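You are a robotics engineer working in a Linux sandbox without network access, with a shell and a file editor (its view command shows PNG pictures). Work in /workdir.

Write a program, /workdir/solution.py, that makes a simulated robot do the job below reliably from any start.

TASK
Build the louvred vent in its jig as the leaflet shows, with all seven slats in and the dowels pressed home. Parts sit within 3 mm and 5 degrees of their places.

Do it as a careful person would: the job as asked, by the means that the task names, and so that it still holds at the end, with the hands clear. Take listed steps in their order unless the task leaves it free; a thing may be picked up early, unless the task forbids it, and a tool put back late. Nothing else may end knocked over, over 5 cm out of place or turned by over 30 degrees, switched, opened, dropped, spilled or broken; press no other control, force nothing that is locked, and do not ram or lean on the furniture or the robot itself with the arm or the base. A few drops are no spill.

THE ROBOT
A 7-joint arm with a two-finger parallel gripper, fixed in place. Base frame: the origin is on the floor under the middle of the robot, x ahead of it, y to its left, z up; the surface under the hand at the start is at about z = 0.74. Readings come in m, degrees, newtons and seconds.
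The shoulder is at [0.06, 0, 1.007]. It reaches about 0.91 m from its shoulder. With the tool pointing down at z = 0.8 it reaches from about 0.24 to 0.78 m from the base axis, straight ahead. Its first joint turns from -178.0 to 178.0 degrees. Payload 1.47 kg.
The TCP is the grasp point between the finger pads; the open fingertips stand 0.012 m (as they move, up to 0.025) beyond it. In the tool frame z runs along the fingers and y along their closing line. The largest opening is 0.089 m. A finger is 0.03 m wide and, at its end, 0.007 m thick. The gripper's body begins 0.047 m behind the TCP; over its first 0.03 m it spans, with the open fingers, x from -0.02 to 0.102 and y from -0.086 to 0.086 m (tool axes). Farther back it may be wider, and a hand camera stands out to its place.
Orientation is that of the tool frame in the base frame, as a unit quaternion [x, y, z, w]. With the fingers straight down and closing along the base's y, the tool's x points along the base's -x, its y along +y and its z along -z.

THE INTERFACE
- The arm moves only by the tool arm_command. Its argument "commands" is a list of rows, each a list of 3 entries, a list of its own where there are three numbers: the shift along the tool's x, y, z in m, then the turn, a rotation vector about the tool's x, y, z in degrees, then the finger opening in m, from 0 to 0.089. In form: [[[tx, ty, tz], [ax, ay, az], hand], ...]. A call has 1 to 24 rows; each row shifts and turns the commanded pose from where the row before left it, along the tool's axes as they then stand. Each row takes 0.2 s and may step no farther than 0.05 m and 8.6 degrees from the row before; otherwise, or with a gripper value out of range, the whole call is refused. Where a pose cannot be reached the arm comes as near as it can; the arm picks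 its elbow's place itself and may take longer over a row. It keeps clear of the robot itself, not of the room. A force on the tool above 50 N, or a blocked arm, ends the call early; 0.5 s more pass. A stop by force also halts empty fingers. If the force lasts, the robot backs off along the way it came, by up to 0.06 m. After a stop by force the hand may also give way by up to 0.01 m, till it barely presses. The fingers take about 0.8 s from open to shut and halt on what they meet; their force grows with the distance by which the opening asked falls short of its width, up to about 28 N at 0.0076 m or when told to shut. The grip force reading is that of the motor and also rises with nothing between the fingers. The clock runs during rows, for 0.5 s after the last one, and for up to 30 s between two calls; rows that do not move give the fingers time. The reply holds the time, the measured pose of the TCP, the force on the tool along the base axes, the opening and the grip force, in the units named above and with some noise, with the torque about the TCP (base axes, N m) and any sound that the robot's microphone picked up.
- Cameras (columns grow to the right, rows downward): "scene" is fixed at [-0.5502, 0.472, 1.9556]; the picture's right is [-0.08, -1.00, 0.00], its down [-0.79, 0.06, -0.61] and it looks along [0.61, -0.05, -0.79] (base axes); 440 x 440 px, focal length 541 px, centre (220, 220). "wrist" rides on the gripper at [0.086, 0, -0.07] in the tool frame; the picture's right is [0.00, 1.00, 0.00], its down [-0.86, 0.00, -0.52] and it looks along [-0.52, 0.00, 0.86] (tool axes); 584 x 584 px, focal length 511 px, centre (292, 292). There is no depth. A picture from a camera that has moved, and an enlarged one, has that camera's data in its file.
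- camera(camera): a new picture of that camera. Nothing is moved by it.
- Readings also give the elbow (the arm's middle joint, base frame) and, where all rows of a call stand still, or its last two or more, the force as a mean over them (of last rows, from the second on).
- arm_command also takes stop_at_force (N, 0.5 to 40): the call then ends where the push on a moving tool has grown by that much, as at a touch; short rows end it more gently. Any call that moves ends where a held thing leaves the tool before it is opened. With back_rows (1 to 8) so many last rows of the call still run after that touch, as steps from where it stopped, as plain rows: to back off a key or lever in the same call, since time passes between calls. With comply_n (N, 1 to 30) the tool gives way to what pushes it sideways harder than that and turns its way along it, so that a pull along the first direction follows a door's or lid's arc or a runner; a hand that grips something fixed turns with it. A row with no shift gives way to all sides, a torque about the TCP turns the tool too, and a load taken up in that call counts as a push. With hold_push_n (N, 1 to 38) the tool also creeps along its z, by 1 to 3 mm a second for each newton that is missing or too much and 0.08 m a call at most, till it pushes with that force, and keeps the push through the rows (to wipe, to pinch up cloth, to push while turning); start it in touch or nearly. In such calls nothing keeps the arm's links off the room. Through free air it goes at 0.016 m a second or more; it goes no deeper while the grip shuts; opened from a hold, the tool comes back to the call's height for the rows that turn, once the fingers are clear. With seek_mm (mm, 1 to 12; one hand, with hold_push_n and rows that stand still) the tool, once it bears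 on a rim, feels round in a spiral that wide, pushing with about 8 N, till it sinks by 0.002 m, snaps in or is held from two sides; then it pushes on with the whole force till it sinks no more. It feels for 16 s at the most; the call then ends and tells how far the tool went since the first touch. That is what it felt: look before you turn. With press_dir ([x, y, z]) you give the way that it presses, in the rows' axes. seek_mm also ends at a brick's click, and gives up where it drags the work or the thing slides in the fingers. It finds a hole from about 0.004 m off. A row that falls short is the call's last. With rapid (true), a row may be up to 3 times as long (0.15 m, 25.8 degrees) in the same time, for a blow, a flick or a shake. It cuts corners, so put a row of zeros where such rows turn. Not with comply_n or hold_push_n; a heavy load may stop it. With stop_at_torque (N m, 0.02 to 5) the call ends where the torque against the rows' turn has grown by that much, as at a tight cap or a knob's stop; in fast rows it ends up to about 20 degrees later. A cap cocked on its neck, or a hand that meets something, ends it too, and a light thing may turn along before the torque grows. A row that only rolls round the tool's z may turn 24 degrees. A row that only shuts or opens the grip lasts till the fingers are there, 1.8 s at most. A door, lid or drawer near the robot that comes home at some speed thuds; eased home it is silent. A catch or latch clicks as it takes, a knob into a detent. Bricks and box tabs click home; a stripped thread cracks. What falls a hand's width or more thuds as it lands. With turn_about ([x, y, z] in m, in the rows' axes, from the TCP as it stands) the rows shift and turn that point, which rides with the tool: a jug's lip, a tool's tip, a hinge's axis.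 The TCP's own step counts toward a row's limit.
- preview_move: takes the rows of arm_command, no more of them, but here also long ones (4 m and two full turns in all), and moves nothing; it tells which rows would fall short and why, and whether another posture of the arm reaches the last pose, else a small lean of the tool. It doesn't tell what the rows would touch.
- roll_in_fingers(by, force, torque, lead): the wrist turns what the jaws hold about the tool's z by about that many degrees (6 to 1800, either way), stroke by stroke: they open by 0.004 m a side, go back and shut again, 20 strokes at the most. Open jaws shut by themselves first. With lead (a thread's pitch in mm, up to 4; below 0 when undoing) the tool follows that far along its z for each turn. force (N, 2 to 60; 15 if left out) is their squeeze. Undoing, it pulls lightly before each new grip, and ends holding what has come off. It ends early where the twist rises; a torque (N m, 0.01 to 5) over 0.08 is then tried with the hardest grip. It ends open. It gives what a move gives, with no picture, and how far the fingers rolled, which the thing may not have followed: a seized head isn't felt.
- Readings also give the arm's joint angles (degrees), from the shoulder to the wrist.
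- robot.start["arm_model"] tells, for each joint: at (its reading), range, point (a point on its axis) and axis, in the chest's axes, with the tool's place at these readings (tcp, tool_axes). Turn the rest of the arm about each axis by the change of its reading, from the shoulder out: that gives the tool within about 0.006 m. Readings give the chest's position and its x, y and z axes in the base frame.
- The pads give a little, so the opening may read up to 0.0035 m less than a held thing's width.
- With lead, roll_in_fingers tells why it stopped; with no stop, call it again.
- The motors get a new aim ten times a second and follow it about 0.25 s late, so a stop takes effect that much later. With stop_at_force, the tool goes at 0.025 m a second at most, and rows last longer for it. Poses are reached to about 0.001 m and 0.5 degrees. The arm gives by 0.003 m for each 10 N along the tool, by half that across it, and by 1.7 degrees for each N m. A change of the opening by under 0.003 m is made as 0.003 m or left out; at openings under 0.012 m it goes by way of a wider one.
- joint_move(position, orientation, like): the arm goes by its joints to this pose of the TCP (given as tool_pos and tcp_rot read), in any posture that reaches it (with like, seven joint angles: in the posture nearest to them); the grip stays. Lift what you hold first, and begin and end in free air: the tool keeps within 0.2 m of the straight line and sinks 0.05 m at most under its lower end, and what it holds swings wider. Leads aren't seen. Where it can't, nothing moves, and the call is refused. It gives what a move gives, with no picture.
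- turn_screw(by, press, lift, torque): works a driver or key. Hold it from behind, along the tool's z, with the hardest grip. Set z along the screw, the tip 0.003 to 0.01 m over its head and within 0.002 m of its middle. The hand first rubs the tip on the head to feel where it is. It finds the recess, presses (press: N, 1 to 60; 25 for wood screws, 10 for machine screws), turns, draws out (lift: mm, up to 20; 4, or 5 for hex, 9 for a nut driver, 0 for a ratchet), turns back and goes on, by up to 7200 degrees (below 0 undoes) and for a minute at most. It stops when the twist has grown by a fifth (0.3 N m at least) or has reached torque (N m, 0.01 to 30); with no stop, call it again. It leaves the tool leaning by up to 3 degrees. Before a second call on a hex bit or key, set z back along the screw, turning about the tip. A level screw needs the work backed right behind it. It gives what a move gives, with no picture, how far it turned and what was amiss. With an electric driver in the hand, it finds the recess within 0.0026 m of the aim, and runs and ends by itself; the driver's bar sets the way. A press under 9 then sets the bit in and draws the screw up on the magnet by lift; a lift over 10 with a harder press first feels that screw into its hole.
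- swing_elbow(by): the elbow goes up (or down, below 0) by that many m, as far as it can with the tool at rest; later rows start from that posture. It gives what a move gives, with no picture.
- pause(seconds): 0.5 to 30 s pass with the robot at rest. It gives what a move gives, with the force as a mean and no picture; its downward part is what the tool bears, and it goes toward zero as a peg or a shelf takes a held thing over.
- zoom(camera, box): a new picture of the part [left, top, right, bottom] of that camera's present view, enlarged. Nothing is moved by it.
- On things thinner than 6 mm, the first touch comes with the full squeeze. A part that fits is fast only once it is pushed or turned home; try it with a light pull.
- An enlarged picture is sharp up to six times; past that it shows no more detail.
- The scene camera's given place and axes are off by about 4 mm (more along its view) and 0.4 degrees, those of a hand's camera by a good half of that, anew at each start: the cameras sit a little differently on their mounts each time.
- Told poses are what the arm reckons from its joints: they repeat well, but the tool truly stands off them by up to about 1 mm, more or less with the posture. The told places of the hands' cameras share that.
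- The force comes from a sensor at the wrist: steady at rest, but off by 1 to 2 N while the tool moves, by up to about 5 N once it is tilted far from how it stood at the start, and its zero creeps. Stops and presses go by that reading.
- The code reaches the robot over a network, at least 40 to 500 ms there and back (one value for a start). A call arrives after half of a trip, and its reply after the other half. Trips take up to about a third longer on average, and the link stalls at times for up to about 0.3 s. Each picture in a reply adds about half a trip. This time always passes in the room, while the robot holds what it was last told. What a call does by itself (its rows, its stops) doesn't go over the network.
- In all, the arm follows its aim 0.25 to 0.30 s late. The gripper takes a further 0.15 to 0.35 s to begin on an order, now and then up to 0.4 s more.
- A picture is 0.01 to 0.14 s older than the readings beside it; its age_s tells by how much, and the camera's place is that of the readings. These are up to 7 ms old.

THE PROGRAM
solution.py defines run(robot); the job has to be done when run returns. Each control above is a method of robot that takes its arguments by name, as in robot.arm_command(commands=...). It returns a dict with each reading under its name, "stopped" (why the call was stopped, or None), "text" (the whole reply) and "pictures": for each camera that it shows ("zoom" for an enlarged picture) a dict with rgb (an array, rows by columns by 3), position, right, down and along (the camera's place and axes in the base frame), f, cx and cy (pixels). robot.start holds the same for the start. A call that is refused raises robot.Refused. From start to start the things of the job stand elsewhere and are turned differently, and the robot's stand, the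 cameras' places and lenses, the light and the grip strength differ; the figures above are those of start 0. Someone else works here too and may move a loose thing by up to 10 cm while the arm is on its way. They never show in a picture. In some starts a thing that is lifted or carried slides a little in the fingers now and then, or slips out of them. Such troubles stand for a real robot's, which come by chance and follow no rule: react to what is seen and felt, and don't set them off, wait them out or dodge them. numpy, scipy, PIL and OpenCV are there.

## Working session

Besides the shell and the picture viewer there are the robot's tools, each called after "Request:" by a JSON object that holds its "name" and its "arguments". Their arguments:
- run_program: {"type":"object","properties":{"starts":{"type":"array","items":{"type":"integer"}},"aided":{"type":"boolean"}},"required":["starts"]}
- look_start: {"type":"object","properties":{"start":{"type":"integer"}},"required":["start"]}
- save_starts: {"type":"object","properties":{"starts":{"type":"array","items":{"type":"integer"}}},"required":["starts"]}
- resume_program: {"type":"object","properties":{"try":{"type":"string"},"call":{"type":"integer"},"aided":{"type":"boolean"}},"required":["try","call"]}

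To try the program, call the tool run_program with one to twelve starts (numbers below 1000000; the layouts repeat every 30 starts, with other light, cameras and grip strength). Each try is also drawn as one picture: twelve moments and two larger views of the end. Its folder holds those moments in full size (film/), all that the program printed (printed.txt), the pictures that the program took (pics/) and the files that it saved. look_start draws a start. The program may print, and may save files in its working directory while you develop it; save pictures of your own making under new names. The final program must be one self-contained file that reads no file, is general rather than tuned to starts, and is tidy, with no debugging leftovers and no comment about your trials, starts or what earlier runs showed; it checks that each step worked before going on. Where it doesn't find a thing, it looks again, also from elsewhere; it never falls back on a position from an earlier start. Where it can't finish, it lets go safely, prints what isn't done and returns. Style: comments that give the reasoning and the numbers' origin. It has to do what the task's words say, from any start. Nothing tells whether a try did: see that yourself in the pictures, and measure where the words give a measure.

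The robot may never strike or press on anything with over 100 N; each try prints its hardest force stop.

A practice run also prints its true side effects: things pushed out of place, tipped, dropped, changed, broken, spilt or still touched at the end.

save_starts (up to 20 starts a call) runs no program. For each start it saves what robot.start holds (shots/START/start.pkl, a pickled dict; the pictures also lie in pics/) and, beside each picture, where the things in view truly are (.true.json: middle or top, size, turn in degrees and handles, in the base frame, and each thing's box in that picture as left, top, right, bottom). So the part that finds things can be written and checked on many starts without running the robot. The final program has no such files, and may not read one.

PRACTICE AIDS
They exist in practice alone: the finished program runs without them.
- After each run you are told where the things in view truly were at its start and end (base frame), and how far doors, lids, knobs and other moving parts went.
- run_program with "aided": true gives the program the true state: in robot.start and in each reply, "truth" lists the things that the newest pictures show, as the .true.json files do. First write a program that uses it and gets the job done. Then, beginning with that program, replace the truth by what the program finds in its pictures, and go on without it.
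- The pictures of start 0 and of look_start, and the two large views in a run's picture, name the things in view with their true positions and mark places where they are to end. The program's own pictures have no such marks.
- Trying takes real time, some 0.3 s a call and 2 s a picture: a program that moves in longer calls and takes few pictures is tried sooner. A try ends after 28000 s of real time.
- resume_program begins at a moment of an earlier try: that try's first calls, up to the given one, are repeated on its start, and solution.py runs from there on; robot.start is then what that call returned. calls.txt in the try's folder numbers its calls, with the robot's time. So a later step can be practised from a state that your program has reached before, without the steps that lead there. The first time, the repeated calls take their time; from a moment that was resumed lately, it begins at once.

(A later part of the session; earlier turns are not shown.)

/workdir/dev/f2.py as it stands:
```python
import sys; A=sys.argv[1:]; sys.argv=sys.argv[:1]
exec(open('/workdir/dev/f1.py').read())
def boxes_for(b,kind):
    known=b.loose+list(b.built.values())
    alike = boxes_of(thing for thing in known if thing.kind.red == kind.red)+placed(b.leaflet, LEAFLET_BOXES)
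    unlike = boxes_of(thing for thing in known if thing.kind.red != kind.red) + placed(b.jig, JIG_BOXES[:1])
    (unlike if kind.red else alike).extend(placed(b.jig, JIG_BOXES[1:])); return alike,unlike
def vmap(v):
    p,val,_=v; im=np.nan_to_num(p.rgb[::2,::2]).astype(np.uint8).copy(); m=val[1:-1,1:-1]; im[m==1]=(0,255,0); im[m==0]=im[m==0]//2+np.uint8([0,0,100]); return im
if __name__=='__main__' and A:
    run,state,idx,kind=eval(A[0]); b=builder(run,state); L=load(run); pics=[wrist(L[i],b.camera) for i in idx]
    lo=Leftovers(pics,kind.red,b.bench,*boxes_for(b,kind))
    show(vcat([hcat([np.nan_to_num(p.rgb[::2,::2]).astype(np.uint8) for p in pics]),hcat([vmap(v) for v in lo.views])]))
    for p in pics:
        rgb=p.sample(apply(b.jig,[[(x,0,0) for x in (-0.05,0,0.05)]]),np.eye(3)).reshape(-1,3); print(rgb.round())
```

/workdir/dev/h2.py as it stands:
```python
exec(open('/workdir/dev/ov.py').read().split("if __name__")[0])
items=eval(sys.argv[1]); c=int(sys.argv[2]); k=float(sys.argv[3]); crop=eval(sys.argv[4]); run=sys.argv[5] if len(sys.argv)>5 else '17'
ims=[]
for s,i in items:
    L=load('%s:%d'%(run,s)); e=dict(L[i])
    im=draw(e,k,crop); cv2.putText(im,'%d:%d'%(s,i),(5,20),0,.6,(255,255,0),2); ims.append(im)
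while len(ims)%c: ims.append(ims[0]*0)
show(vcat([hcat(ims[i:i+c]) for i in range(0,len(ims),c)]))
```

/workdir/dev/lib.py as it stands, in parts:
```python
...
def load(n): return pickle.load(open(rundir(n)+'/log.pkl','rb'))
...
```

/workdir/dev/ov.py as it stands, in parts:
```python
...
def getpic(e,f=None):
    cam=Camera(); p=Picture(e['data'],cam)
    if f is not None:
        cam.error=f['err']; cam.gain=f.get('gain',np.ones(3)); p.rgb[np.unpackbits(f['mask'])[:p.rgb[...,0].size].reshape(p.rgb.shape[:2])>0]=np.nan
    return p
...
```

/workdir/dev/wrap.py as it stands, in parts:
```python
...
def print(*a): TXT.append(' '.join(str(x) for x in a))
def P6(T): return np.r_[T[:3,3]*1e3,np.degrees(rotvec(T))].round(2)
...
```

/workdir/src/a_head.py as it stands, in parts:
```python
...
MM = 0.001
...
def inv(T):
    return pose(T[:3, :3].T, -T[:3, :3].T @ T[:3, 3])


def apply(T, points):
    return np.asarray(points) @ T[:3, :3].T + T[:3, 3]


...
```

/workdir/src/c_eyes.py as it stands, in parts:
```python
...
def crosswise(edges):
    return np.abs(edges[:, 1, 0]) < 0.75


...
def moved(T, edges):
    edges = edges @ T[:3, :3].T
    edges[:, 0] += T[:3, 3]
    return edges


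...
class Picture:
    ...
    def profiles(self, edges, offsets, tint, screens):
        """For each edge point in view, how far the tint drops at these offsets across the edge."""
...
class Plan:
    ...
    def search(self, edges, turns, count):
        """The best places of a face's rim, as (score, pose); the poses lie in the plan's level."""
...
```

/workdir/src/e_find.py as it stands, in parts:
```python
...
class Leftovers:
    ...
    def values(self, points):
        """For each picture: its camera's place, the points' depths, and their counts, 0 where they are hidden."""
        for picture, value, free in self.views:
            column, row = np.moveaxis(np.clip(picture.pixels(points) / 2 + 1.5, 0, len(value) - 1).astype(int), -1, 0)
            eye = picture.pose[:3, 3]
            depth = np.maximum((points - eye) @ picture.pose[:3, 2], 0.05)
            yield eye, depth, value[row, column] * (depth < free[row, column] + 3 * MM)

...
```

Request:
{"name": "run_program", "arguments": {"starts": [41,43,44,45,60,61,67,72,76,77,78,79]}}

```text
start 41: the program ran to its end; ended at 1161 s after 599 calls; force stops 0; side effects: none; picture: runs/034_start41/film.png
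truly, at the start (base frame, m): jamb middle [0.481, 0.433, 0.763], turned 12.0 degrees; end rail middle [0.314, 0.176, 0.763], turned 173.0 degrees; cover strip middle [0.536, 0.619, 0.747], turned -1.0 degrees; jamb middle [0.491, 0.519, 0.763], turned -176.0 degrees; end rail middle [0.386, -0.098, 0.763], turned 178.0 degrees; cover strip middle [0.472, 0.689, 0.747], turned 179.0 degrees; slat middle [0.644, 0.021, 0.773], turned -101.0 degrees; slat middle [0.613, 0.025, 0.773], turned -101.0 degrees; slat middle [0.583, 0.035, 0.773], turned -101.0 degrees; slat middle [0.552, 0.039, 0.773], turned -101.0 degrees; slat middle [0.522, 0.043, 0.773], turned -101.0 degrees; slat middle [0.492, 0.053, 0.773], turned -101.0 degrees; slat middle [0.461, 0.057, 0.773], turned -101.0 degrees; dowel middle [0.656, -0.092, 0.745], turned 20.0 degrees; dowel middle [0.661, -0.171, 0.745], turned 13.0 degrees; dowel middle [0.739, -0.011, 0.745], turned -24.0 degrees
truly, at the end (base frame, m): jamb middle [0.5, 0.342, 0.775], turned 180.0 degrees; end rail middle [0.369, 0.26, 0.775], turned -180.0 degrees; cover strip middle [0.5, 0.346, 0.805], turned 0.0 degrees; jamb middle [0.5, 0.178, 0.775], turned 180.0 degrees; end rail middle [0.631, 0.26, 0.775], turned -180.0 degrees; cover strip middle [0.501, 0.174, 0.805], turned 180.0 degrees; slat middle [0.593, 0.26, 0.777], turned 90.0 degrees; slat middle [0.562, 0.259, 0.777], turned 90.0 degrees; slat middle [0.531, 0.259, 0.777], turned 90.0 degrees; slat middle [0.5, 0.26, 0.777], turned 90.0 degrees; slat middle [0.469, 0.26, 0.777], turned 90.0 degrees; slat middle [0.438, 0.26, 0.777], turned 90.0 degrees; slat middle [0.407, 0.26, 0.777], turned 90.0 degrees; dowel middle [0.395, 0.346, 0.797], turned 175.0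 degrees; dowel middle [0.605, 0.346, 0.797], turned 3.0 degrees; dowel middle [0.395, 0.174, 0.797], turned 178.0 degrees
END call 599 t 1160.3 real 1840

start 43: the program ran to its end; ended at 1654 s after 761 calls; force stops 0; side effects: none; picture: runs/034_start43/film.png
truly, at the start (base frame, m): jamb middle [0.209, 0.52, 0.763], turned -138.0 degrees; end rail middle [0.409, 0.129, 0.763], turned 54.0 degrees; cover strip middle [0.117, 0.661, 0.747], turned 46.0 degrees; jamb middle [0.15, 0.613, 0.763], turned -132.0 degrees; end rail middle [0.381, 0.254, 0.763], turned 136.0 degrees; cover strip middle [0.145, 0.812, 0.747], turned 38.0 degrees; slat middle [0.628, 0.367, 0.773], turned -43.0 degrees; slat middle [0.608, 0.343, 0.773], turned -43.0 degrees; slat middle [0.584, 0.323, 0.773], turned -43.0 degrees; slat middle [0.565, 0.299, 0.773], turned -43.0 degrees; slat middle [0.545, 0.275, 0.773], turned -43.0 degrees; slat middle [0.521, 0.255, 0.773], turned -43.0 degrees; slat middle [0.502, 0.23, 0.773], turned -43.0 degrees; dowel middle [0.596, 0.468, 0.745], turned -101.0 degrees; dowel middle [0.722, 0.258, 0.745], turned 143.0 degrees; dowel middle [0.478, 0.179, 0.745], turned 115.0 degrees
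truly, at the end (base frame, m): jamb middle [0.288, 0.489, 0.775], turned -135.0 degrees; end rail middle [0.254, 0.339, 0.775], turned 45.0 degrees; cover strip middle [0.285, 0.492, 0.805], turned 45.0 degrees; jamb middle [0.405, 0.374, 0.775], turned -135.0 degrees; end rail middle [0.439, 0.524, 0.775], turned -135.0 degrees; cover strip middle [0.407, 0.371, 0.805], turned 45.0 degrees; slat middle [0.412, 0.497, 0.777], turned 135.0 degrees; slat middle [0.39, 0.475, 0.777], turned 135.0 degrees; slat middle [0.368, 0.453, 0.777], turned 135.0 degrees; slat middle [0.346, 0.431, 0.777], turned 135.0 degrees; slat middle [0.325, 0.409, 0.777], turned 135.0 degrees; slat middle [0.303, 0.387, 0.777], turned 135.0 degrees; slat middle [0.281, 0.365, 0.777], turned 135.0 degrees; dowel middle [0.482, 0.445, 0.797], turned 16.0 degrees; dowel middle [0.36, 0.566, 0.797], turned -129.0 degrees; dowel middle [0.211, 0.417, 0.797], turned 44.0 degrees
Trouble: the part slipped out of the fingers.; Trouble: the part slipped out of the fingers.; Trouble: the part slipped out of the fingers.; Trouble: the fingers did not close on the dowel.; END call 761 t 1653.5 real 2243

start 44: the program ran to its end; ended at 1046 s after 561 calls; force stops 0; side effects: none; picture: runs/034_start44/film.png
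truly, at the start (base frame, m): jamb middle [0.194, 0.584, 0.763], turned -154.0 degrees; end rail middle [0.28, 0.256, 0.763], turned 131.0 degrees; cover strip middle [0.048, 0.664, 0.747], turned -132.0 degrees; jamb middle [0.172, 0.702, 0.763], turned -135.0 degrees; end rail middle [0.459, 0.504, 0.763], turned 48.0 degrees; cover strip middle [-0.011, 0.761, 0.747], turned -135.0 degrees; slat middle [0.563, 0.346, 0.773], turned -46.0 degrees; slat middle [0.542, 0.323, 0.773], turned -46.0 degrees; slat middle [0.518, 0.304, 0.773], turned -46.0 degrees; slat middle [0.497, 0.281, 0.773], turned -46.0 degrees; slat middle [0.476, 0.258, 0.773], turned -46.0 degrees; slat middle [0.451, 0.239, 0.773], turned -46.0 degrees; slat middle [0.43, 0.216, 0.773], turned -46.0 degrees; dowel middle [0.447, 0.393, 0.745], turned 146.0 degrees; dowel middle [0.388, 0.176, 0.745], turned -147.0 degrees; dowel middle [0.687, 0.321, 0.745], turned 159.0 degrees
truly, at the end (base frame, m): jamb middle [0.217, 0.489, 0.775], turned -135.0 degrees; end rail middle [0.183, 0.338, 0.775], turned -135.0 degrees; cover strip middle [0.214, 0.492, 0.805], turned -135.0 degrees; jamb middle [0.334, 0.373, 0.775], turned -135.0 degrees; end rail middle [0.369, 0.524, 0.775], turned 45.0 degrees; cover strip middle [0.337, 0.371, 0.805], turned 45.0 degrees; slat middle [0.342, 0.497, 0.777], turned 135.0 degrees; slat middle [0.32, 0.475, 0.777], turned 135.0 degrees; slat middle [0.298, 0.453, 0.777], turned 135.0 degrees; slat middle [0.276, 0.431, 0.777], turned 135.0 degrees; slat middle [0.254, 0.409, 0.777], turned 135.0 degrees; slat middle [0.232, 0.387, 0.777], turned 135.0 degrees; slat middle [0.21, 0.365, 0.777], turned 135.0 degrees; dowel middle [0.411, 0.445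, 0.797], turned -130.0 degrees; dowel middle [0.289, 0.566, 0.797], turned -127.0 degrees; dowel middle [0.263, 0.297, 0.797], turned 46.0 degrees
END call 561 t 1045.4 real 1752

start 45: the program ran to its end; ended at 1316 s after 654 calls; force stops 0; side effects: none; picture: runs/034_start45/film.png
truly, at the start (base frame, m): jamb middle [0.479, 0.43, 0.763], turned 8.0 degrees; end rail middle [0.403, -0.203, 0.763], turned -179.0 degrees; cover strip middle [0.5, 0.585, 0.747], turned 1.0 degrees; jamb middle [0.476, 0.529, 0.763], turned 177.0 degrees; end rail middle [0.392, 0.019, 0.763], turned 18.0 degrees; cover strip middle [0.558, 0.695, 0.747], turned 174.0 degrees; slat middle [0.647, 0.067, 0.773], turned -81.0 degrees; slat middle [0.617, 0.06, 0.773], turned -81.0 degrees; slat middle [0.586, 0.059, 0.773], turned -81.0 degrees; slat middle [0.556, 0.052, 0.773], turned -81.0 degrees; slat middle [0.525, 0.045, 0.773], turned -81.0 degrees; slat middle [0.494, 0.044, 0.773], turned -81.0 degrees; slat middle [0.464, 0.037, 0.773], turned -81.0 degrees; dowel middle [0.332, 0.128, 0.745], turned -136.0 degrees; dowel middle [0.737, 0.003, 0.745], turned 136.0 degrees; dowel middle [0.741, -0.101, 0.745], turned 107.0 degrees
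truly, at the end (base frame, m): jamb middle [0.5, 0.342, 0.775], turned 180.0 degrees; end rail middle [0.631, 0.26, 0.775], turned 180.0 degrees; cover strip middle [0.5, 0.346, 0.805], turned 0.0 degrees; jamb middle [0.5, 0.177, 0.775], turned 180.0 degrees; end rail middle [0.369, 0.26, 0.775], turned 0.0 degrees; cover strip middle [0.5, 0.174, 0.805], turned 180.0 degrees; slat middle [0.593, 0.259, 0.777], turned 90.0 degrees; slat middle [0.562, 0.259, 0.777], turned 90.0 degrees; slat middle [0.531, 0.26, 0.777], turned 90.0 degrees; slat middle [0.5, 0.26, 0.777], turned 90.0 degrees; slat middle [0.469, 0.26, 0.777], turned 90.0 degrees; slat middle [0.438, 0.26, 0.777], turned 90.0 degrees; slat middle [0.407, 0.26, 0.777], turned 90.0 degrees; dowel middle [0.395, 0.346, 0.797], turned -177.0 degrees; dowel middle [0.605, 0.346, 0.797], turned -150.0 degrees; dowel middle [0.605, 0.174, 0.797], turned -177.0 degrees
Trouble: the fingers did not close on the dowel.; END call 654 t 1316.0 real 2019

start 60: the program ran to its end; ended at 1117 s after 580 calls; force stops 0; side effects: none; picture: runs/034_start60/film.png
truly, at the start (base frame, m): jamb middle [0.227, 0.441, 0.763], turned -137.0 degrees; end rail middle [0.417, 0.106, 0.763], turned 55.0 degrees; cover strip middle [0.097, 0.594, 0.747], turned -137.0 degrees; jamb middle [0.265, 0.621, 0.763], turned 56.0 degrees; end rail middle [0.543, -0.032, 0.763], turned 167.0 degrees; cover strip middle [0.113, 0.751, 0.747], turned 45.0 degrees; slat middle [0.626, 0.286, 0.773], turned -45.0 degrees; slat middle [0.605, 0.263, 0.773], turned -45.0 degrees; slat middle [0.58, 0.244, 0.773], turned -45.0 degrees; slat middle [0.56, 0.221, 0.773], turned -45.0 degrees; slat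 middle [0.539, 0.197, 0.773], turned -45.0 degrees; slat middle [0.515, 0.178, 0.773], turned -45.0 degrees; slat middle [0.494, 0.155, 0.773], turned -45.0 degrees; dowel middle [0.357, 0.192, 0.745], turned 132.0 degrees; dowel middle [0.696, 0.191, 0.745], turned -138.0 degrees; dowel middle [0.744, 0.023, 0.745], turned 51.0 degrees
truly, at the end (base frame, m): jamb middle [0.288, 0.419, 0.775], turned -135.0 degrees; end rail middle [0.254, 0.268, 0.775], turned 45.0 degrees; cover strip middle [0.286, 0.421, 0.805], turned -135.0 degrees; jamb middle [0.405, 0.302, 0.775], turned -135.0 degrees; end rail middle [0.439, 0.453, 0.775], turned -135.0 degrees; cover strip middle [0.408, 0.3, 0.805], turned -135.0 degrees; slat middle [0.412, 0.426, 0.777], turned 135.0 degrees; slat middle [0.39, 0.404, 0.777], turned 135.0 degrees; slat middle [0.368, 0.382, 0.777], turned 135.0 degrees; slat middle [0.346, 0.36, 0.777], turned 135.0 degrees; slat middle [0.324, 0.338, 0.777], turned 135.0 degrees; slat middle [0.302, 0.317, 0.777], turned 135.0 degrees; slat middle [0.281, 0.294, 0.777], turned 135.0 degrees; dowel middle [0.333, 0.226, 0.797], turned -140.0 degrees; dowel middle [0.212, 0.347, 0.797], turned 44.0 degrees; dowel middle [0.36, 0.495, 0.797], turned -136.0 degrees
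END call 580 t 1116.2 real 1767

start 61: the program ran to its end; ended at 1361 s after 718 calls; force stops 0; side effects: none; picture: runs/034_start61/film.png
truly, at the start (base frame, m): jamb middle [0.18, 0.566, 0.763], turned -137.0 degrees; end rail middle [0.36, 0.195, 0.763], turned -120.0 degrees; cover strip middle [0.15, 0.747, 0.747], turned 51.0 degrees; jamb middle [0.128, 0.605, 0.763], turned -131.0 degrees; end rail middle [0.414, 0.216, 0.763], turned 46.0 degrees; cover strip middle [-0.053, 0.763, 0.747], turned -169.0 degrees; slat middle [0.598, 0.36, 0.773], turned -55.0 degrees; slat middle [0.574, 0.341, 0.773], turned -55.0 degrees; slat middle [0.546, 0.326, 0.773], turned -55.0 degrees; slat middle [0.522, 0.307, 0.773], turned -55.0 degrees; slat middle [0.497, 0.287, 0.773], turned -55.0 degrees; slat middle [0.47, 0.273, 0.773], turned -55.0 degrees; slat middle [0.446, 0.253, 0.773], turned -55.0 degrees; dowel middle [0.651, 0.157, 0.745], turned -13.0 degrees; dowel middle [0.503, 0.134, 0.745], turned -84.0 degrees; dowel middle [0.446, 0.412, 0.745], turned -2.0 degrees
truly, at the end (base frame, m): jamb middle [0.253, 0.525, 0.775], turned -135.0 degrees; end rail middle [0.219, 0.374, 0.775], turned -135.0 degrees; cover strip middle [0.25, 0.527, 0.805], turned 45.0 degrees; jamb middle [0.37, 0.409, 0.775], turned -135.0 degrees; end rail middle [0.404, 0.559, 0.775], turned 45.0 degrees; cover strip middle [0.373, 0.406, 0.805], turned -135.0 degrees; slat middle [0.377, 0.532, 0.777], turned 135.0 degrees; slat middle [0.355, 0.51, 0.777], turned 135.0 degrees; slat middle [0.334, 0.488, 0.777], turned 135.0 degrees; slat middle [0.311, 0.466, 0.777], turned 135.0 degrees; slat middle [0.289, 0.444, 0.777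], turned 135.0 degrees; slat middle [0.268, 0.422, 0.777], turned 135.0 degrees; slat middle [0.245, 0.401, 0.777], turned 135.0 degrees; dowel middle [0.446, 0.481, 0.797], turned 39.0 degrees; dowel middle [0.298, 0.332, 0.797], turned -24.0 degrees; dowel middle [0.176, 0.453, 0.797], turned 48.0 degrees
Trouble: the part slipped out of the fingers.; Trouble: the fingers did not close on the dowel.; END call 718 t 1360.5 real 2048

start 67: the program ran to its end; ended at 1212 s after 609 calls; force stops 0; side effects: none; picture: runs/034_start67/film.png
truly, at the start (base frame, m): jamb middle [0.424, 0.172, 0.763], turned 179.0 degrees; end rail middle [0.3, -0.299, 0.763], turned -178.0 degrees; cover strip middle [0.402, 0.378, 0.747], turned 169.0 degrees; jamb middle [0.461, 0.271, 0.763], turned -4.0 degrees; end rail middle [0.365, -0.239, 0.763], turned 1.0 degrees; cover strip middle [0.549, 0.486, 0.747], turned -173.0 degrees; slat middle [0.598, -0.271, 0.773], turned -106.0 degrees; slat middle [0.567, -0.264, 0.773], turned -106.0 degrees; slat middle [0.539, -0.252, 0.773], turned -106.0 degrees; slat middle [0.508, -0.245, 0.773], turned -106.0 degrees; slat middle [0.478, -0.238, 0.773], turned -106.0 degrees; slat middle [0.449, -0.226, 0.773], turned -106.0 degrees; slat middle [0.419, -0.219, 0.773], turned -106.0 degrees; dowel middle [0.327, -0.132, 0.745], turned -27.0 degrees; dowel middle [0.345, -0.413, 0.745], turned 148.0 degrees; dowel middle [0.673, -0.184, 0.745], turned -158.0 degrees
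truly, at the end (base frame, m): jamb middle [0.45, 0.092, 0.775], turned 180.0 degrees; end rail middle [0.319, 0.009, 0.775], turned 180.0 degrees; cover strip middle [0.45, 0.095, 0.805], turned 180.0 degrees; end rail middle [0.581, 0.009, 0.775], turned 0.0 degrees; cover strip middle [0.45, -0.076, 0.805], turned 0.0 degrees; slat middle [0.543, 0.009, 0.777], turned 90.0 degrees; slat middle [0.512, 0.009, 0.777], turned 90.0 degrees; slat middle [0.481, 0.009, 0.777], turned 90.0 degrees; slat middle [0.45, 0.009, 0.777], turned 90.0 degrees; slat middle [0.419, 0.009, 0.777], turned 90.0 degrees; slat middle [0.388, 0.009, 0.777], turned 90.0 degrees; slat middle [0.357, 0.01, 0.777], turned 90.0 degrees; dowel middle [0.345, 0.096, 0.797], turned -8.0 degrees; dowel middle [0.555, 0.095, 0.797], turned -172.0 degrees; dowel middle [0.345, -0.076, 0.797], turned -161.0 degrees; dowel middle [0.555, -0.076, 0.797], turned 3.0 degrees
Trouble: the fingers did not close on the dowel.; END call 609 t 1211.6 real 1854

start 72: the program ran to its end; ended at 1152 s after 583 calls; force stops 0; side effects: none; picture: runs/034_start72/film.png
truly, at the start (base frame, m): jamb middle [0.407, 0.156, 0.763], turned 177.0 degrees; end rail middle [0.305, -0.228, 0.763], turned 8.0 degrees; cover strip middle [0.564, 0.335, 0.747], turned 179.0 degrees; jamb middle [0.453, 0.256, 0.763], turned -178.0 degrees; end rail middle [0.354, -0.194, 0.763], turned -1.0 degrees; slat middle [0.603, -0.215, 0.773], turned -87.0 degrees; slat middle [0.572, -0.219, 0.773], turned -87.0 degrees; slat middle [0.541, -0.216, 0.773], turned -87.0 degrees; slat middle [0.51, -0.22, 0.773], turned -87.0 degrees; slat middle [0.48, -0.223, 0.773], turned -87.0 degrees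; slat middle [0.448, -0.221, 0.773], turned -87.0 degrees; slat middle [0.418, -0.224, 0.773], turned -87.0 degrees; dowel middle [0.363, -0.416, 0.745], turned -141.0 degrees; dowel middle [0.26, -0.259, 0.745], turned 166.0 degrees; dowel middle [0.581, -0.421, 0.745], turned 13.0 degrees; dowel middle [0.316, -0.336, 0.745], turned 75.0 degrees
truly, at the end (base frame, m): jamb middle [0.45, 0.092, 0.775], turned 180.0 degrees; end rail middle [0.319, 0.009, 0.775], turned 0.0 degrees; cover strip middle [0.451, 0.095, 0.805], turned 180.0 degrees; jamb middle [0.45, -0.073, 0.775], turned 180.0 degrees; end rail middle [0.581, 0.009, 0.775], turned 0.0 degrees; cover strip middle [0.449, -0.077, 0.805], turned 0.0 degrees; slat middle [0.543, 0.009, 0.777], turned 90.0 degrees; slat middle [0.512, 0.009, 0.777], turned 90.0 degrees; slat middle [0.481, 0.01, 0.777], turned 90.0 degrees; slat middle [0.45, 0.009, 0.777], turned 90.0 degrees; slat middle [0.419, 0.009, 0.777], turned 90.0 degrees; slat middle [0.388, 0.009, 0.777], turned 90.0 degrees; slat middle [0.357, 0.009, 0.777], turned 90.0 degrees; dowel middle [0.555, -0.076, 0.797], turned 7.0 degrees; dowel middle [0.345, 0.095, 0.797], turned 176.0 degrees; dowel middle [0.345, -0.076, 0.797], turned 1.0 degrees
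Trouble: the fingers met something beside the cover strip.; END call 583 t 1151.6 real 1818

start 76: the program ran to its end; ended at 1157 s after 565 calls; force stops 0; side effects: none; picture: runs/034_start76/film.png
truly, at the start (base frame, m): jamb middle [0.406, 0.569, 0.763], turned 133.0 degrees; end rail middle [0.348, 0.135, 0.763], turned -141.0 degrees; cover strip middle [0.076, 0.686, 0.747], turned 36.0 degrees; jamb middle [0.105, 0.545, 0.763], turned -132.0 degrees; end rail middle [0.419, 0.146, 0.763], turned 46.0 degrees; cover strip middle [0.172, 0.514, 0.747], turned 50.0 degrees; slat middle [0.566, 0.361, 0.773], turned -44.0 degrees; slat middle [0.546, 0.338, 0.773], turned -44.0 degrees; slat middle [0.522, 0.318, 0.773], turned -44.0 degrees; slat middle [0.501, 0.294, 0.773], turned -44.0 degrees; slat middle [0.481, 0.271, 0.773], turned -44.0 degrees; slat middle [0.457, 0.251, 0.773], turned -44.0 degrees; slat middle [0.437, 0.228, 0.773], turned -44.0 degrees; dowel middle [0.494, 0.005, 0.745], turned -68.0 degrees; dowel middle [0.789, 0.371, 0.745], turned 118.0 degrees; dowel middle [0.33, 0.225, 0.745], turned -148.0 degrees
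truly, at the end (base frame, m): jamb middle [0.253, 0.455, 0.775], turned -135.0 degrees; end rail middle [0.219, 0.303, 0.775], turned -135.0 degrees; cover strip middle [0.372, 0.336, 0.805], turned -135.0 degrees; jamb middle [0.369, 0.338, 0.775], turned -135.0 degrees; end rail middle [0.404, 0.488, 0.775], turned 45.0 degrees; cover strip middle [0.251, 0.458, 0.805], turned 45.0 degrees; slat middle [0.377, 0.461, 0.777], turned 135.0 degrees; slat middle [0.355, 0.439, 0.777], turned 135.0 degrees; slat middle [0.333, 0.418, 0.777], turned 135.0 degrees; slat middle [0.312, 0.396, 0.777], turned 135.0 degrees; slat middle [0.29, 0.374, 0.777], turned 135.0 degrees; slat middle [0.268, 0.352, 0.777], turned 135.0 degrees; slat middle [0.246, 0.33, 0.777], turned 135.0 degrees; dowel middle [0.325, 0.531, 0.797], turned 50.0 degrees; dowel middle [0.446, 0.41, 0.797], turned -147.0 degrees; dowel middle [0.176, 0.383, 0.797], turned -145.0 degrees
END call 565 t 1156.7 real 1821

start 77: the program ran to its end; ended at 1147 s after 608 calls; force stops 0; side effects: none; picture: runs/034_start77/film.png
truly, at the start (base frame, m): jamb middle [0.427, 0.349, 0.763], turned 176.0 degrees; end rail middle [0.296, -0.094, 0.763], turned 1.0 degrees; cover strip middle [0.535, 0.489, 0.747], turned -176.0 degrees; jamb middle [0.423, 0.415, 0.763], turned 179.0 degrees; end rail middle [0.351, -0.048, 0.763], turned -3.0 degrees; cover strip middle [0.566, 0.608, 0.747], turned -159.0 degrees; slat middle [0.595, -0.09, 0.773], turned -90.0 degrees; slat middle [0.564, -0.092, 0.773], turned -90.0 degrees; slat middle [0.533, -0.088, 0.773], turned -90.0 degrees; slat middle [0.502, -0.09, 0.773], turned -90.0 degrees; slat middle [0.471, -0.092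, 0.773], turned -90.0 degrees; slat middle [0.44, -0.088, 0.773], turned -90.0 degrees; slat middle [0.409, -0.09, 0.773], turned -90.0 degrees; dowel middle [0.376, -0.21, 0.745], turned 158.0 degrees; dowel middle [0.646, -0.288, 0.745], turned 19.0 degrees; dowel middle [0.67, -0.094, 0.745], turned -160.0 degrees
truly, at the end (base frame, m): jamb middle [0.45, 0.242, 0.775], turned 180.0 degrees; end rail middle [0.319, 0.16, 0.775], turned -180.0 degrees; cover strip middle [0.45, 0.246, 0.805], turned 180.0 degrees; jamb middle [0.451, 0.078, 0.775], turned -180.0 degrees; end rail middle [0.581, 0.16, 0.775], turned 0.0 degrees; cover strip middle [0.451, 0.074, 0.805], turned 0.0 degrees; slat middle [0.543, 0.16, 0.777], turned 90.0 degrees; slat middle [0.512, 0.16, 0.777], turned 90.0 degrees; slat middle [0.481, 0.16, 0.777], turned 90.0 degrees; slat middle [0.45, 0.16, 0.777], turned 90.0 degrees; slat middle [0.419, 0.159, 0.777], turned 90.0 degrees; slat middle [0.388, 0.159, 0.777], turned 90.0 degrees; slat middle [0.357, 0.159, 0.777], turned 90.0 degrees; dowel middle [0.555, 0.246, 0.797], turned -174.0 degrees; dowel middle [0.345, 0.246, 0.797], turned 172.0 degrees; dowel middle [0.346, 0.074, 0.797], turned 173.0 degrees
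END call 608 t 1146.8 real 1889

start 78: the program ran to its end; ended at 1086 s after 561 calls; force stops 0; side effects: none; picture: runs/034_start78/film.png
truly, at the start (base frame, m): jamb middle [0.201, 0.46, 0.763], turned -126.0 degrees; end rail middle [0.415, 0.076, 0.763], turned 36.0 degrees; cover strip middle [0.117, 0.59, 0.747], turned 46.0 degrees; jamb middle [0.198, 0.575, 0.763], turned -131.0 degrees; end rail middle [0.454, 0.167, 0.763], turned 28.0 degrees; cover strip middle [0.069, 0.635, 0.747], turned 40.0 degrees; slat middle [0.628, 0.348, 0.773], turned -42.0 degrees; slat middle [0.609, 0.324, 0.773], turned -42.0 degrees; slat middle [0.585, 0.303, 0.773], turned -42.0 degrees; slat middle [0.566, 0.279, 0.773], turned -42.0 degrees; slat middle [0.546, 0.255, 0.773], turned -42.0 degrees; slat middle [0.523, 0.235, 0.773], turned -42.0 degrees; slat middle [0.503, 0.211, 0.773], turned -42.0 degrees; dowel middle [0.619, 0.148, 0.745], turned 17.0 degrees; dowel middle [0.759, 0.305, 0.745], turned 136.0 degrees; dowel middle [0.562, 0.091, 0.745], turned -84.0 degrees
truly, at the end (base frame, m): jamb middle [0.288, 0.419, 0.775], turned -135.0 degrees; end rail middle [0.254, 0.268, 0.775], turned 45.0 degrees; cover strip middle [0.286, 0.422, 0.805], turned 45.0 degrees; jamb middle [0.405, 0.303, 0.775], turned -135.0 degrees; end rail middle [0.439, 0.453, 0.775], turned 45.0 degrees; cover strip middle [0.408, 0.301, 0.805], turned 45.0 degrees; slat middle [0.412, 0.427, 0.777], turned 135.0 degrees; slat middle [0.39, 0.404, 0.777], turned 135.0 degrees; slat middle [0.368, 0.382, 0.777], turned 135.0 degrees; slat middle [0.347, 0.36, 0.777], turned 135.0 degrees; slat middle [0.324, 0.339, 0.777], turned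 135.0 degrees; slat middle [0.303, 0.317, 0.777], turned 135.0 degrees; slat middle [0.281, 0.295, 0.777], turned 135.0 degrees; dowel middle [0.36, 0.496, 0.797], turned -139.0 degrees; dowel middle [0.333, 0.226, 0.797], turned 36.0 degrees; dowel middle [0.482, 0.375, 0.797], turned 41.0 degrees
END call 561 t 1085.7 real 1790

start 79: the program ran to its end; ended at 1446 s after 785 calls; force stops 0; side effects: none; picture: runs/034_start79/film.png
truly, at the start (base frame, m): jamb middle [0.187, 0.573, 0.763], turned -124.0 degrees; end rail middle [0.453, 0.109, 0.763], turned -141.0 degrees; cover strip middle [0.059, 0.673, 0.747], turned 44.0 degrees; jamb middle [0.125, 0.657, 0.763], turned 44.0 degrees; end rail middle [0.4, 0.236, 0.763], turned 43.0 degrees; cover strip middle [0.062, 0.799, 0.747], turned 38.0 degrees; slat middle [0.595, 0.393, 0.773], turned -41.0 degrees; slat middle [0.576, 0.369, 0.773], turned -41.0 degrees; slat middle [0.553, 0.348, 0.773], turned -41.0 degrees; slat middle [0.534, 0.324, 0.773], turned -41.0 degrees; slat middle [0.515, 0.299, 0.773], turned -41.0 degrees; slat middle [0.491, 0.278, 0.773], turned -41.0 degrees; slat middle [0.472, 0.254, 0.773], turned -41.0 degrees; dowel middle [0.327, 0.241, 0.745], turned 97.0 degrees; dowel middle [0.512, 0.115, 0.745], turned 75.0 degrees; dowel middle [0.498, 0.454, 0.745], turned -32.0 degrees
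truly, at the end (base frame, m): jamb middle [0.253, 0.525, 0.775], turned -135.0 degrees; end rail middle [0.218, 0.374, 0.775], turned -135.0 degrees; cover strip middle [0.251, 0.528, 0.805], turned 45.0 degrees; jamb middle [0.369, 0.409, 0.775], turned -135.0 degrees; end rail middle [0.403, 0.559, 0.775], turned 45.0 degrees; cover strip middle [0.372, 0.406, 0.805], turned 45.0 degrees; slat middle [0.377, 0.533, 0.777], turned -45.0 degrees; slat middle [0.355, 0.51, 0.777], turned 135.0 degrees; slat middle [0.333, 0.488, 0.777], turned 135.0 degrees; slat middle [0.311, 0.467, 0.777], turned 135.0 degrees; slat middle [0.289, 0.445, 0.777], turned 135.0 degrees; slat middle [0.267, 0.423, 0.777], turned 135.0 degrees; slat middle [0.246, 0.401, 0.777], turned 135.0 degrees; dowel middle [0.176, 0.453, 0.797], turned 39.0 degrees; dowel middle [0.325, 0.602, 0.797], turned 78.0 degrees; dowel middle [0.446, 0.481, 0.797], turned -131.0 degrees
Trouble: the slat 7 does not go in.; END call 785 t 1446.1 real 2265
```

```bash
cd /workdir; grep -c "entered False" runs/034_*/log.txt | tr '\n' ' '; f=runs/034_start79/log.txt; n=$(grep -n "STEP 10" $f | head -1 | cut -d: -f1); m=$(grep -n "STEP 11" $f | head -1 | cut -d: -f1); sed -n "$n,$m p" $f | grep -v "STOCK\|backed out\|frame \[\|look_into" | cut -c1-125 | awk 'NR<36 || /hold pic|entered|Trouble|picked|set down|seat error|STEP|checked/' | head -90
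```

```text
runs/034_start41/log.txt:0 runs/034_start43/log.txt:3 runs/034_start44/log.txt:3 runs/034_start45/log.txt:1 runs/034_start60/log.txt:1 runs/034_start61/log.txt:0 runs/034_start67/log.txt:0 runs/034_start72/log.txt:0 runs/034_start76/log.txt:0 runs/034_start77/log.txt:0 runs/034_start78/log.txt:0 runs/034_start79/log.txt:8 STEP 10 slat 7 call 242 t 516.4 real 613
    at [595.6 393.7 876.5 138.9] q [  33   49   -2   59   16   77 -112] off [-0.1  -0.09 -0.11]
    close see_part pic 52 [-0.4   0.59  0.    0.    0.   -0.2 ]
    call 246 t 526.8 F [0.1, 0.1, 0.3] M [-0.03, 0.01, 0.01] w 0.0164 
    call 248 t 530.0 F [0.1, 0.1, -0.5] M [-0.02, 0.03, 0.01] w 0.0068 
  picked slat grip [ -1.56   0.    38.22 178.46   0.    23.49] cost 0.3 w 0.0068
    call 251 t 538.6 F [0.1, 0.0, 0.1] M [-0.02, 0.06, 0.02] w 0.0068 
    at [317.2 480.6 856.1 -55.7] q [  72   13   -4  129  -90   29 -161] off [ 0.88 -0.63 -0.47]
    hold pic 53 True [ 1.88  0.36 -0.18  0.07]
    fit see_frame pic 53 d [ 0.6  -0.23 -0.28  0.    0.    0.1 ] share 0.99 n 140
    call 253 t 540.5 F [-0.1, -0.1, 0.1] M [-0.02, 0.04, 0.0] w 0.0068 
    call 254 t 546.0 F [-3.5, -3.0, 7.6] M [-0.26, -0.32, -0.09] w 0.0072 
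    call 255 t 546.8 F [-3.3, -2.6, 7.6] M [-0.29, -0.31, -0.09] w 0.0072 
    hold pic 54 True [-0.05  0.32  0.49 -0.37]
    seat error 51.7 0.8 1.1
  entered False aim (0, 0) drift [-0.5   0.01 -0.38  0.07]
    call 257 t 548.0 F [-0.3, 2.1, 2.1] M [-0.12, -0.2, 0.07] w 0.0072 
    call 258 t 549.6 F [0.0, 0.1, 0.0] M [-0.03, 0.04, -0.01] w 0.0072 
    hold pic 55 True [ 0.03 -0.24 -0.5  -0.11]
    fit see_frame pic 55 d [ 0.55 -0.04 -0.31  0.    0.    0.1 ] share 0.98 n 132
    call 261 t 552.6 F [0.1, -0.1, 0.0] M [-0.01, 0.05, 0.03] w 0.0072 
    call 262 t 557.7 F [-0.1, -1.6, 3.0] M [-0.04, -0.06, 0.06] w 0.0072 stopped in row 22: the force on the tool changed by 
    call 263 t 560.5 F [-6.5, -2.4, 9.6] M [-0.29, -0.31, 0.01] w 0.0072 
    hold pic 56 True [-2.65 -0.04  7.63 -0.44]
    seat error 41.8 8.2 0.9
  entered False aim (0, 0) drift [-0.33 -0.04 -0.47  0.07]
    call 265 t 561.7 F [-1.8, 2.6, 3.7] M [-0.23, -0.29, 0.13] w 0.0072 
    call 266 t 564.0 F [0.2, -0.1, 0.1] M [-0.02, 0.07, 0.02] w 0.0072 
    call 268 t 565.9 F [0.3, 0.0, 0.2] M [-0.04, 0.08, 0.02] w 0.0072 
    hold pic 57 True [-0.24 -0.15  1.61 -0.55]
    fit see_frame pic 57 d [ 0.92  0.03 -0.1   0.    0.    0.08] share 0.99 n 134
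    call 271 t 568.7 F [0.2, 0.2, 0.2] M [-0.06, 0.06, 0.0] w 0.0072 
    call 272 t 574.2 F [-0.8, -0.8, 3.5] M [-0.18, -0.14, -0.07] w 0.0072 
    call 273 t 575.0 F [-0.8, -0.6, 3.4] M [-0.18, -0.14, -0.08] w 0.0072 
    hold pic 58 True [-0.1   0.01  1.23 -0.49]
    seat error 49.8 2.2 1.0
  entered False aim (1.5, 0) drift [-0.56 -0.4  -0.55  0.06]
    hold pic 59 True [-0.06 -0.05  0.32 -0.31]
    hold pic 60 True [-0.23  0.05  0.49 -0.35]
    seat error 49.8 0.8 0.9
  entered False aim (-1.5, 0) drift [-0.5  -0.03 -0.47  0.06]
    hold pic 61 True [-0.   -0.11 -0.11 -0.2 ]
    hold pic 62 True [-0.42  0.06  0.56 -0.36]
    seat error 50.2 1.8 0.9
  entered False aim (0, 1.4) drift [-0.61  0.22 -0.25  0.05]
    hold pic 63 True [-0.02 -0.11  0.03 -0.24]
    hold pic 64 True [-0.08  0.12  0.2  -0.28]
    seat error 49.0 2.4 0.8
  entered False aim (0, -1.4) drift [-0.54  0.38 -0.35  0.06]
    hold pic 65 True [-0.01 -0.1  -0.16 -0.18]
    hold pic 66 True [-0.32  0.1   0.45 -0.33]
    seat error 49.0 4.7 1.0
  entered False aim (3, 0) drift [-0.68  0.34 -0.18  0.06]
    hold pic 67 True [-0.01 -0.12 -0.11 -0.19]
    hold pic 68 True [-0.44  0.08  0.57 -0.37]
    seat error 50.3 1.4 1.1
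  entered False aim (-3, 0) drift [-0.49  0.58 -0.17  0.07]
Trouble: the slat 7 does not go in.
  set down [598.3 397.1 773.3 138.8]
STEP 10 slat 7 call 421 t 790.4 real 1197
  picked slat grip [   1.56   -0.     38.22   -0.   -165.     -0.  ] cost 0.3 w 0.0068
    hold pic 79 True [-0.19 -0.38  0.7  -0.05]
    hold pic 80 True [ 0.04 -0.03  0.23 -0.11]
    seat error 29.7 0.4 0.3
  entered True aim (0, 0) drift [-0.62  0.42 -0.09  0.05]
  checked, left 0.7
STEP 11 near left dowel call 446 t 856.5 real 1318
```

```bash
cd /workdir && python dev/h2.py '[(79,52),(79,53),(79,54),(79,57)]' 4 2.2 '(190,20,390,260)' 34; grep -h "hold pic" runs/03[34]_*/log.txt | wc -l; python - <<'EOF'
import re,glob,numpy as np
for f in sorted(glob.glob('/workdir/runs/03[1-4]_*/log.txt')):
    L=open(f).read().split('\n'); out=[]; first=False
    for l in L:
        if l.startswith('  picked'): first='slat' in l; lean=re.findall(r'[-\d.]+',l)[:6]; q=None; h=None
        m=re.search(r'hold pic (\d+) True \[\s*([-\d.]+)',l)
        if m and first and h is None: h=float(m[2])
        if l.startswith('  entered') and first: first=False; out.append('%.1f%s'%(h,'' if 'True' in l else '!'))
    print(f.split('/')[-2][4:],' '.join(out))
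EOF
```

```text
612
start11 -0.2 -0.2 -0.2 -0.5 -0.7 -0.4 -0.5
start15 0.5 0.4 -0.0 0.5 -0.2 -0.0 0.3
start2 -0.1 0.2 -0.1 -0.7 0.2 0.4 1.0
start8 -0.1 -0.3 -0.5 -1.1 -0.5 -0.1 0.2
start31 1.1 -0.1 0.6 0.3 -0.0 0.1 1.0
start37 -0.4 -0.5 -0.4 -0.2 -0.1 0.5 -0.5
start40 0.1 -0.3 -0.6 0.4 0.8! 2.4! -0.8 -0.5
start42 0.3 -0.2 -0.1 -0.3 -0.1 0.0 -0.1
start46 0.0 -0.1 -0.1 -0.1 -0.0 -0.2 -0.5
start47 0.3 -0.2 0.3 -1.2 -0.2 -0.4 -0.1
start48 0.1 0.6 0.2 0.1 0.1 0.1 -0.1
start49 -0.4 0.0 0.1 -0.4 -0.3 -0.7 -0.1
start32 0.1 -0.4 -0.0 -0.2 0.0 -0.3 0.4
start33 0.2 -0.1 1.0 0.2 -0.8 -1.7 -0.3
start34 -0.1 -0.2 -0.4 -0.2 -0.3 -0.0 -0.3
start35 -0.5 -0.2 0.0 0.2 -0.2 -0.2 -0.5
start36 -0.2 -0.4 -0.2 0.1 0.1 -0.4 -0.0
start38 -0.0 -0.8 0.8 -0.8 0.1 -0.1 1.0
start39 0.1 0.1 -0.4 -0.5 -0.1 -0.0 0.4
start70 -0.0 -0.3 0.0 0.2 0.1 -0.0 -0.2
start41 0.1 -0.4 0.2 -0.2 -0.3 -0.1 -0.3
start43 -0.2 -0.1 -0.1 0.2 1.4 -1.6 -0.2
start44 0.1 -0.5 -0.7 0.1 -0.0 -0.2 -0.5
start45 0.2 0.4 -0.0 -1.4 -0.3 0.8 -0.3
start60 -0.0 -0.3 -0.3 -0.3 -0.5 -0.2 -0.4
start61 -0.2 0.1 -0.3 -0.0 0.0 -0.4 -0.1
start67 -0.7 -0.9 -0.2 -0.6 -0.2 -0.3 -0.5
start72 -0.2 -0.2 -0.1 -0.2 -0.0 -0.1 -0.2
start76 -0.9 -0.6 -0.5 -0.3 -0.4 -1.1 -0.6
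start77 -0.4 -0.4 -0.4 -0.3 -0.5 -0.4 -0.4
start78 -0.5 0.1 -0.4 -0.7 -0.6 -0.5 -0.2
start79 -0.6 -0.1 -1.0 -0.1 -0.3 -0.3 1.9! -0.2
```

View /workdir/pics/v.png

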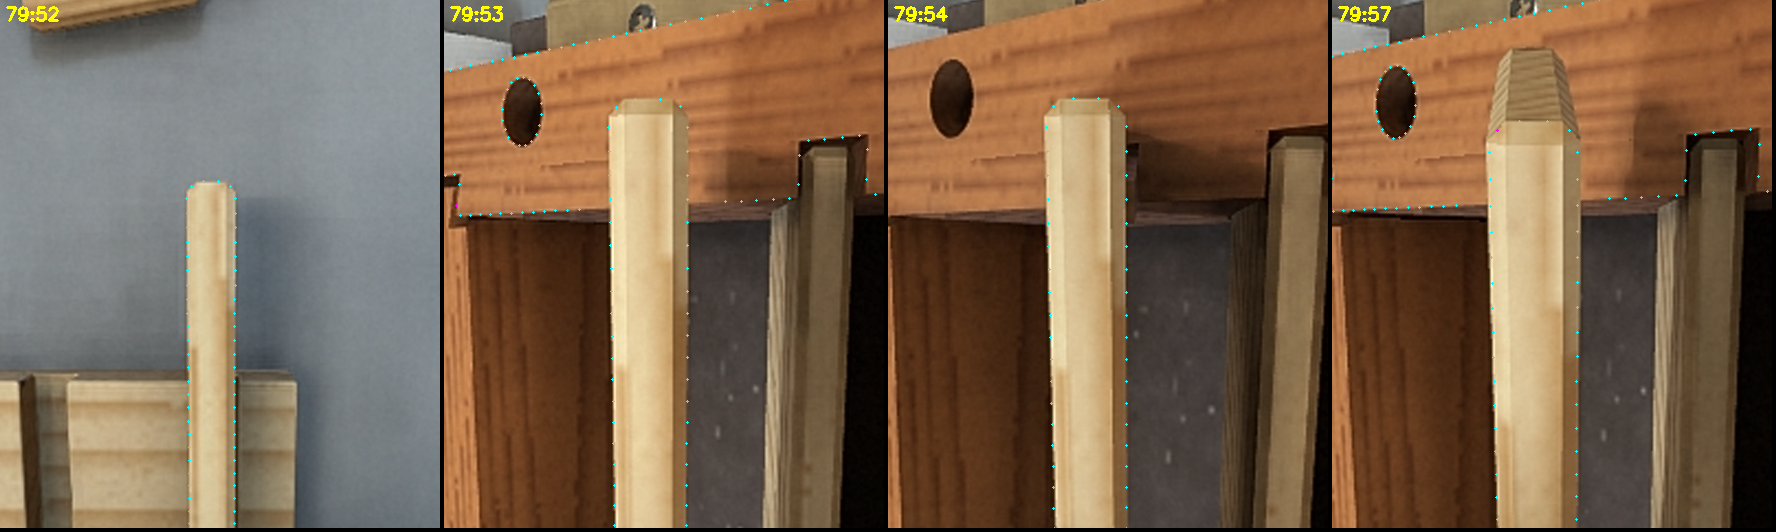

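```bash
cd /workdir && cat > /tmp/c9.py <<'EOF'
import sys; sys.argv=sys.argv[:1]
exec(open('/workdir/dev/f2.py').read())
exec(open('/workdir/dev/ov.py').read().split('if __name__')[0].split('read())')[1])
def widths(run,n):
    L=load(run); e=L[n]; f=[f for f in e['fits'] if f['who']=='see_hold'][0]; p=getpic(e,f); ed=f['edges'].astype(float)
    mid=(ed[:,0].max(0)+ed[:,0].min(0))/2
    long=ed[~crosswise(ed)]
    out=[]
    res={}
    for side in (1,-1):
        sel=long[(long[:,0,1]-mid[1])*side>0]
        off=np.linspace(-1.5*MM,1.5*MM,61)
        pt,ac,px,drop=p.profiles(moved(f['guess'],sel),off,f['tint'],f['screens'])
        x=apply(inv(f['guess']),pt)[:,0]-mid[0]; at=drop.argmax(1)
        res[side]=(np.abs(x)*1e3,off[at]*1e3)
    for lo,hi in ((20,35),(35,48),(48,62),(62,75)):
        m=[np.median(v[(x>lo)&(x<hi)]) if ((x>lo)&(x<hi)).any() else np.nan for x,v in res.values()]
        out.append('%5.2f %5.2f ='%tuple(m)+'%5.2f'%sum(m))
    print(run,n,' | '.join(out),' fit',P6(inv(f['guess'])@f['T'])[[0,1,2,4]])
for run in('34:79','32:40'):
    L=load(run); prev=False
    for n,e in enumerate(L):
        who=[f['who'] for f in e['fits'] if f['tint'] is not None and len(f['tint'])==3]
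        if 'see_hold' in who and prev: widths(run,n)
        prev='see_part' in who
EOF
OMP_NUM_THREADS=1 python /tmp/c9.py; grep -A1 "picked slat" runs/034_start79/log.txt runs/032_start40/log.txt | grep -v "^--" | cut -d- -f2- | cut -c1-120 | grep " at "; python - <<'EOF'
import pickle
d=pickle.load(open('/workdir/runs/034_start79/state4.pkl','rb')); print(d['model']['arm_model']['range'])
EOF
```

```text
34:79 29  0.45 -0.40 = 0.05 |  0.48 -0.45 = 0.03 |  0.45 -0.45 = 0.00 |  0.45 -0.35 = 0.10  fit [-0.55  0.39  0.59 -0.05]
34:79 33  0.50 -0.40 = 0.10 |  0.45 -0.40 = 0.05 |  0.40 -0.35 = 0.05 |  0.40 -0.30 = 0.10  fit [-0.15  0.37  0.85 -0.03]
34:79 37  0.48 -0.40 = 0.08 |  0.45 -0.40 = 0.05 |  0.40 -0.35 = 0.05 |  0.30 -0.30 = 0.00  fit [-1.    0.36  0.46  0.07]
34:79 41  0.50 -0.40 = 0.10 |  0.45 -0.40 = 0.05 |  0.40 -0.30 = 0.10 |  0.35 -0.30 = 0.05  fit [-0.13  0.37  0.58  0.04]
34:79 45  0.45 -0.40 = 0.05 |  0.40 -0.40 = 0.00 |  0.35 -0.30 = 0.05 |  0.30 -0.25 = 0.05  fit [-0.26  0.34  0.67  0.  ]
34:79 49  0.45 -0.40 = 0.05 |  0.45 -0.42 = 0.03 |  0.45 -0.45 = 0.00 |  0.40 -0.35 = 0.05  fit [-0.33  0.4   0.31  0.03]
34:79 53  0.35 -0.45 =-0.10 |  0.35 -0.45 =-0.10 |  0.40 -0.40 = 0.00 |  0.35 -0.35 = 0.00  fit [ 1.88  0.36 -0.18  0.07]
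34:79 79 -0.40  0.50 = 0.10 | -0.40  0.45 = 0.05 | -0.35  0.40 = 0.05 | -0.30  0.35 = 0.05  fit [-0.19 -0.38  0.7  -0.05]
32:40 40  0.15 -1.30 =-1.15 |  0.08 -1.30 =-1.22 |  0.10 -1.25 =-1.15 |  0.00 -1.20 =-1.20  fit [ 0.14  0.09  0.51 -0.09]
32:40 44  0.10 -1.40 =-1.30 |  0.05 -1.33 =-1.28 | -0.05 -1.25 =-1.30 |  0.00 -1.10 =-1.10  fit [-0.28  0.01  0.53 -0.05]
32:40 48  0.10 -1.40 =-1.30 |  0.05 -1.35 =-1.30 | -0.05 -1.30 =-1.35 | -0.05 -1.20 =-1.25  fit [-0.56  0.02 -0.19  0.07]
32:40 52  0.10 -1.45 =-1.35 |  0.00 -1.38 =-1.38 | -0.05 -1.25 =-1.30 |  0.00 -1.25 =-1.25  fit [ 0.44  0.03  0.01 -0.05]
32:40 56  0.00 -1.40 =-1.40 | -0.05 -1.25 =-1.30 | -0.10 -1.15 =-1.25 | -0.15 -1.10 =-1.25  fit [ 0.76 -0.05  0.27 -0.08]
32:40 62 -0.05 -1.45 =-1.50 | -0.05 -1.38 =-1.42 | -0.15 -1.30 =-1.45 | -0.15 -1.15 =-1.30  fit [ 2.37 -0.05 -0.09  0.  ]
32:40 98 -1.35  0.00 =-1.35 | -1.25 -0.02 =-1.27 | -1.10 -0.10 =-1.20 | -1.05 -0.20 =-1.25  fit [-0.78  0.05  0.48  0.08]
32:40 102  0.00 -0.10 =-0.10 | -0.12  0.00 =-0.12 | -0.30  0.10 =-0.20 | -0.35 -1.05 =-1.40  fit [-0.47 -0.12 -1.3   0.28]
    at [186.7 349.3 856.1 -55.6] q [  55  -16   30  160  -78   33 -155] off [-0.43 -0.26 -0.08]
    at [207.5 370.9 856.8 -55.6] q [  56  -10   25  155  -84   34 -154] off [0.05 0.3  0.12]
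    at [229.1 393.4 856.4 -55.6] q [  66   -4   12  150  -88   35 -154] off [ 0.46 -0.84 -0.1 ]
    at [250.5 415.5 856.4 -55.8] q [  65    1   10  145  -89   35 -156] off [0.25 0.09 0.6 ]
    at [272.7 436.7 856.6 -55.7] q [  55    5   17  140  -91   34 -157] off [ 0.66  0.17 -0.09]
    at [295.5 458.5 856.  -55.5] q [  69    9    1  135  -91   32 -159] off [ 0.05 -1.01  0.03]
    at [317.  480.5 856.4 -55.6] q [  45   14   24  130  -93   35 -161] off [ 0.09  0.09 -0.87]
    at [ 278.7  109.6  852.7 -130.4] q [  17    0   52  153  -45   81 -148] off [ 0.54 -0.48 -0.16]
    at [ 308.2   92.3  854.2 -120.9] q [  13  -18   49  164  -46   61 -159] off [-0.26  0.15 -1.02]
    at [ 339.4   92.2  853.9 -120.9] q [  13  -11   43  160  -56   62 -157] off [-0.63 -0.2  -0.28]
    at [ 370.1   93.2  854.2 -121. ] q [  11   -7   38  156  -62   63 -156] off [ 0.43 -0.23 -0.86]
    at [ 400.3   72.4  855.  -106.8] q [   1  -21   28  166  -82   32 -158] off [ 0.11  0.25 -0.34]
    at [ 431.8   73.3  854.5 -106.9] q [   3  -13   23  160  -87   35 -156] off [ 0.67 -0.02  0.05]
    at [ 499.8 -173.8  869.3  -13.5] q [ -2  50 -29  68  10 111 -17] off [ 0.33 -0.37 -0.54]
    at [ 446.7 -158.2  853.9 -103.3] q [ -3   3  -7 136 -40  50 122] off [ 0.28 -0.16  0.6 ]
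    at [ 431.3   72.7  855.2 -107. ] q [   6  -13   20  160  -88   36 -157] off [ 0.59 -0.04 -0.07]
    at [ 462.2   73.   855.3 -106.8] q [   4   -7   19  154  -91   36 -156] off [ 0.11 -0.51 -0.  ]
[[-175.0, 175.0], [-116.0, 118.0], [-175.0, 175.0], [-3.0, 181.0], [-175.0, 175.0], [-95.0, 178.0], [-175.0, 175.0]]
```

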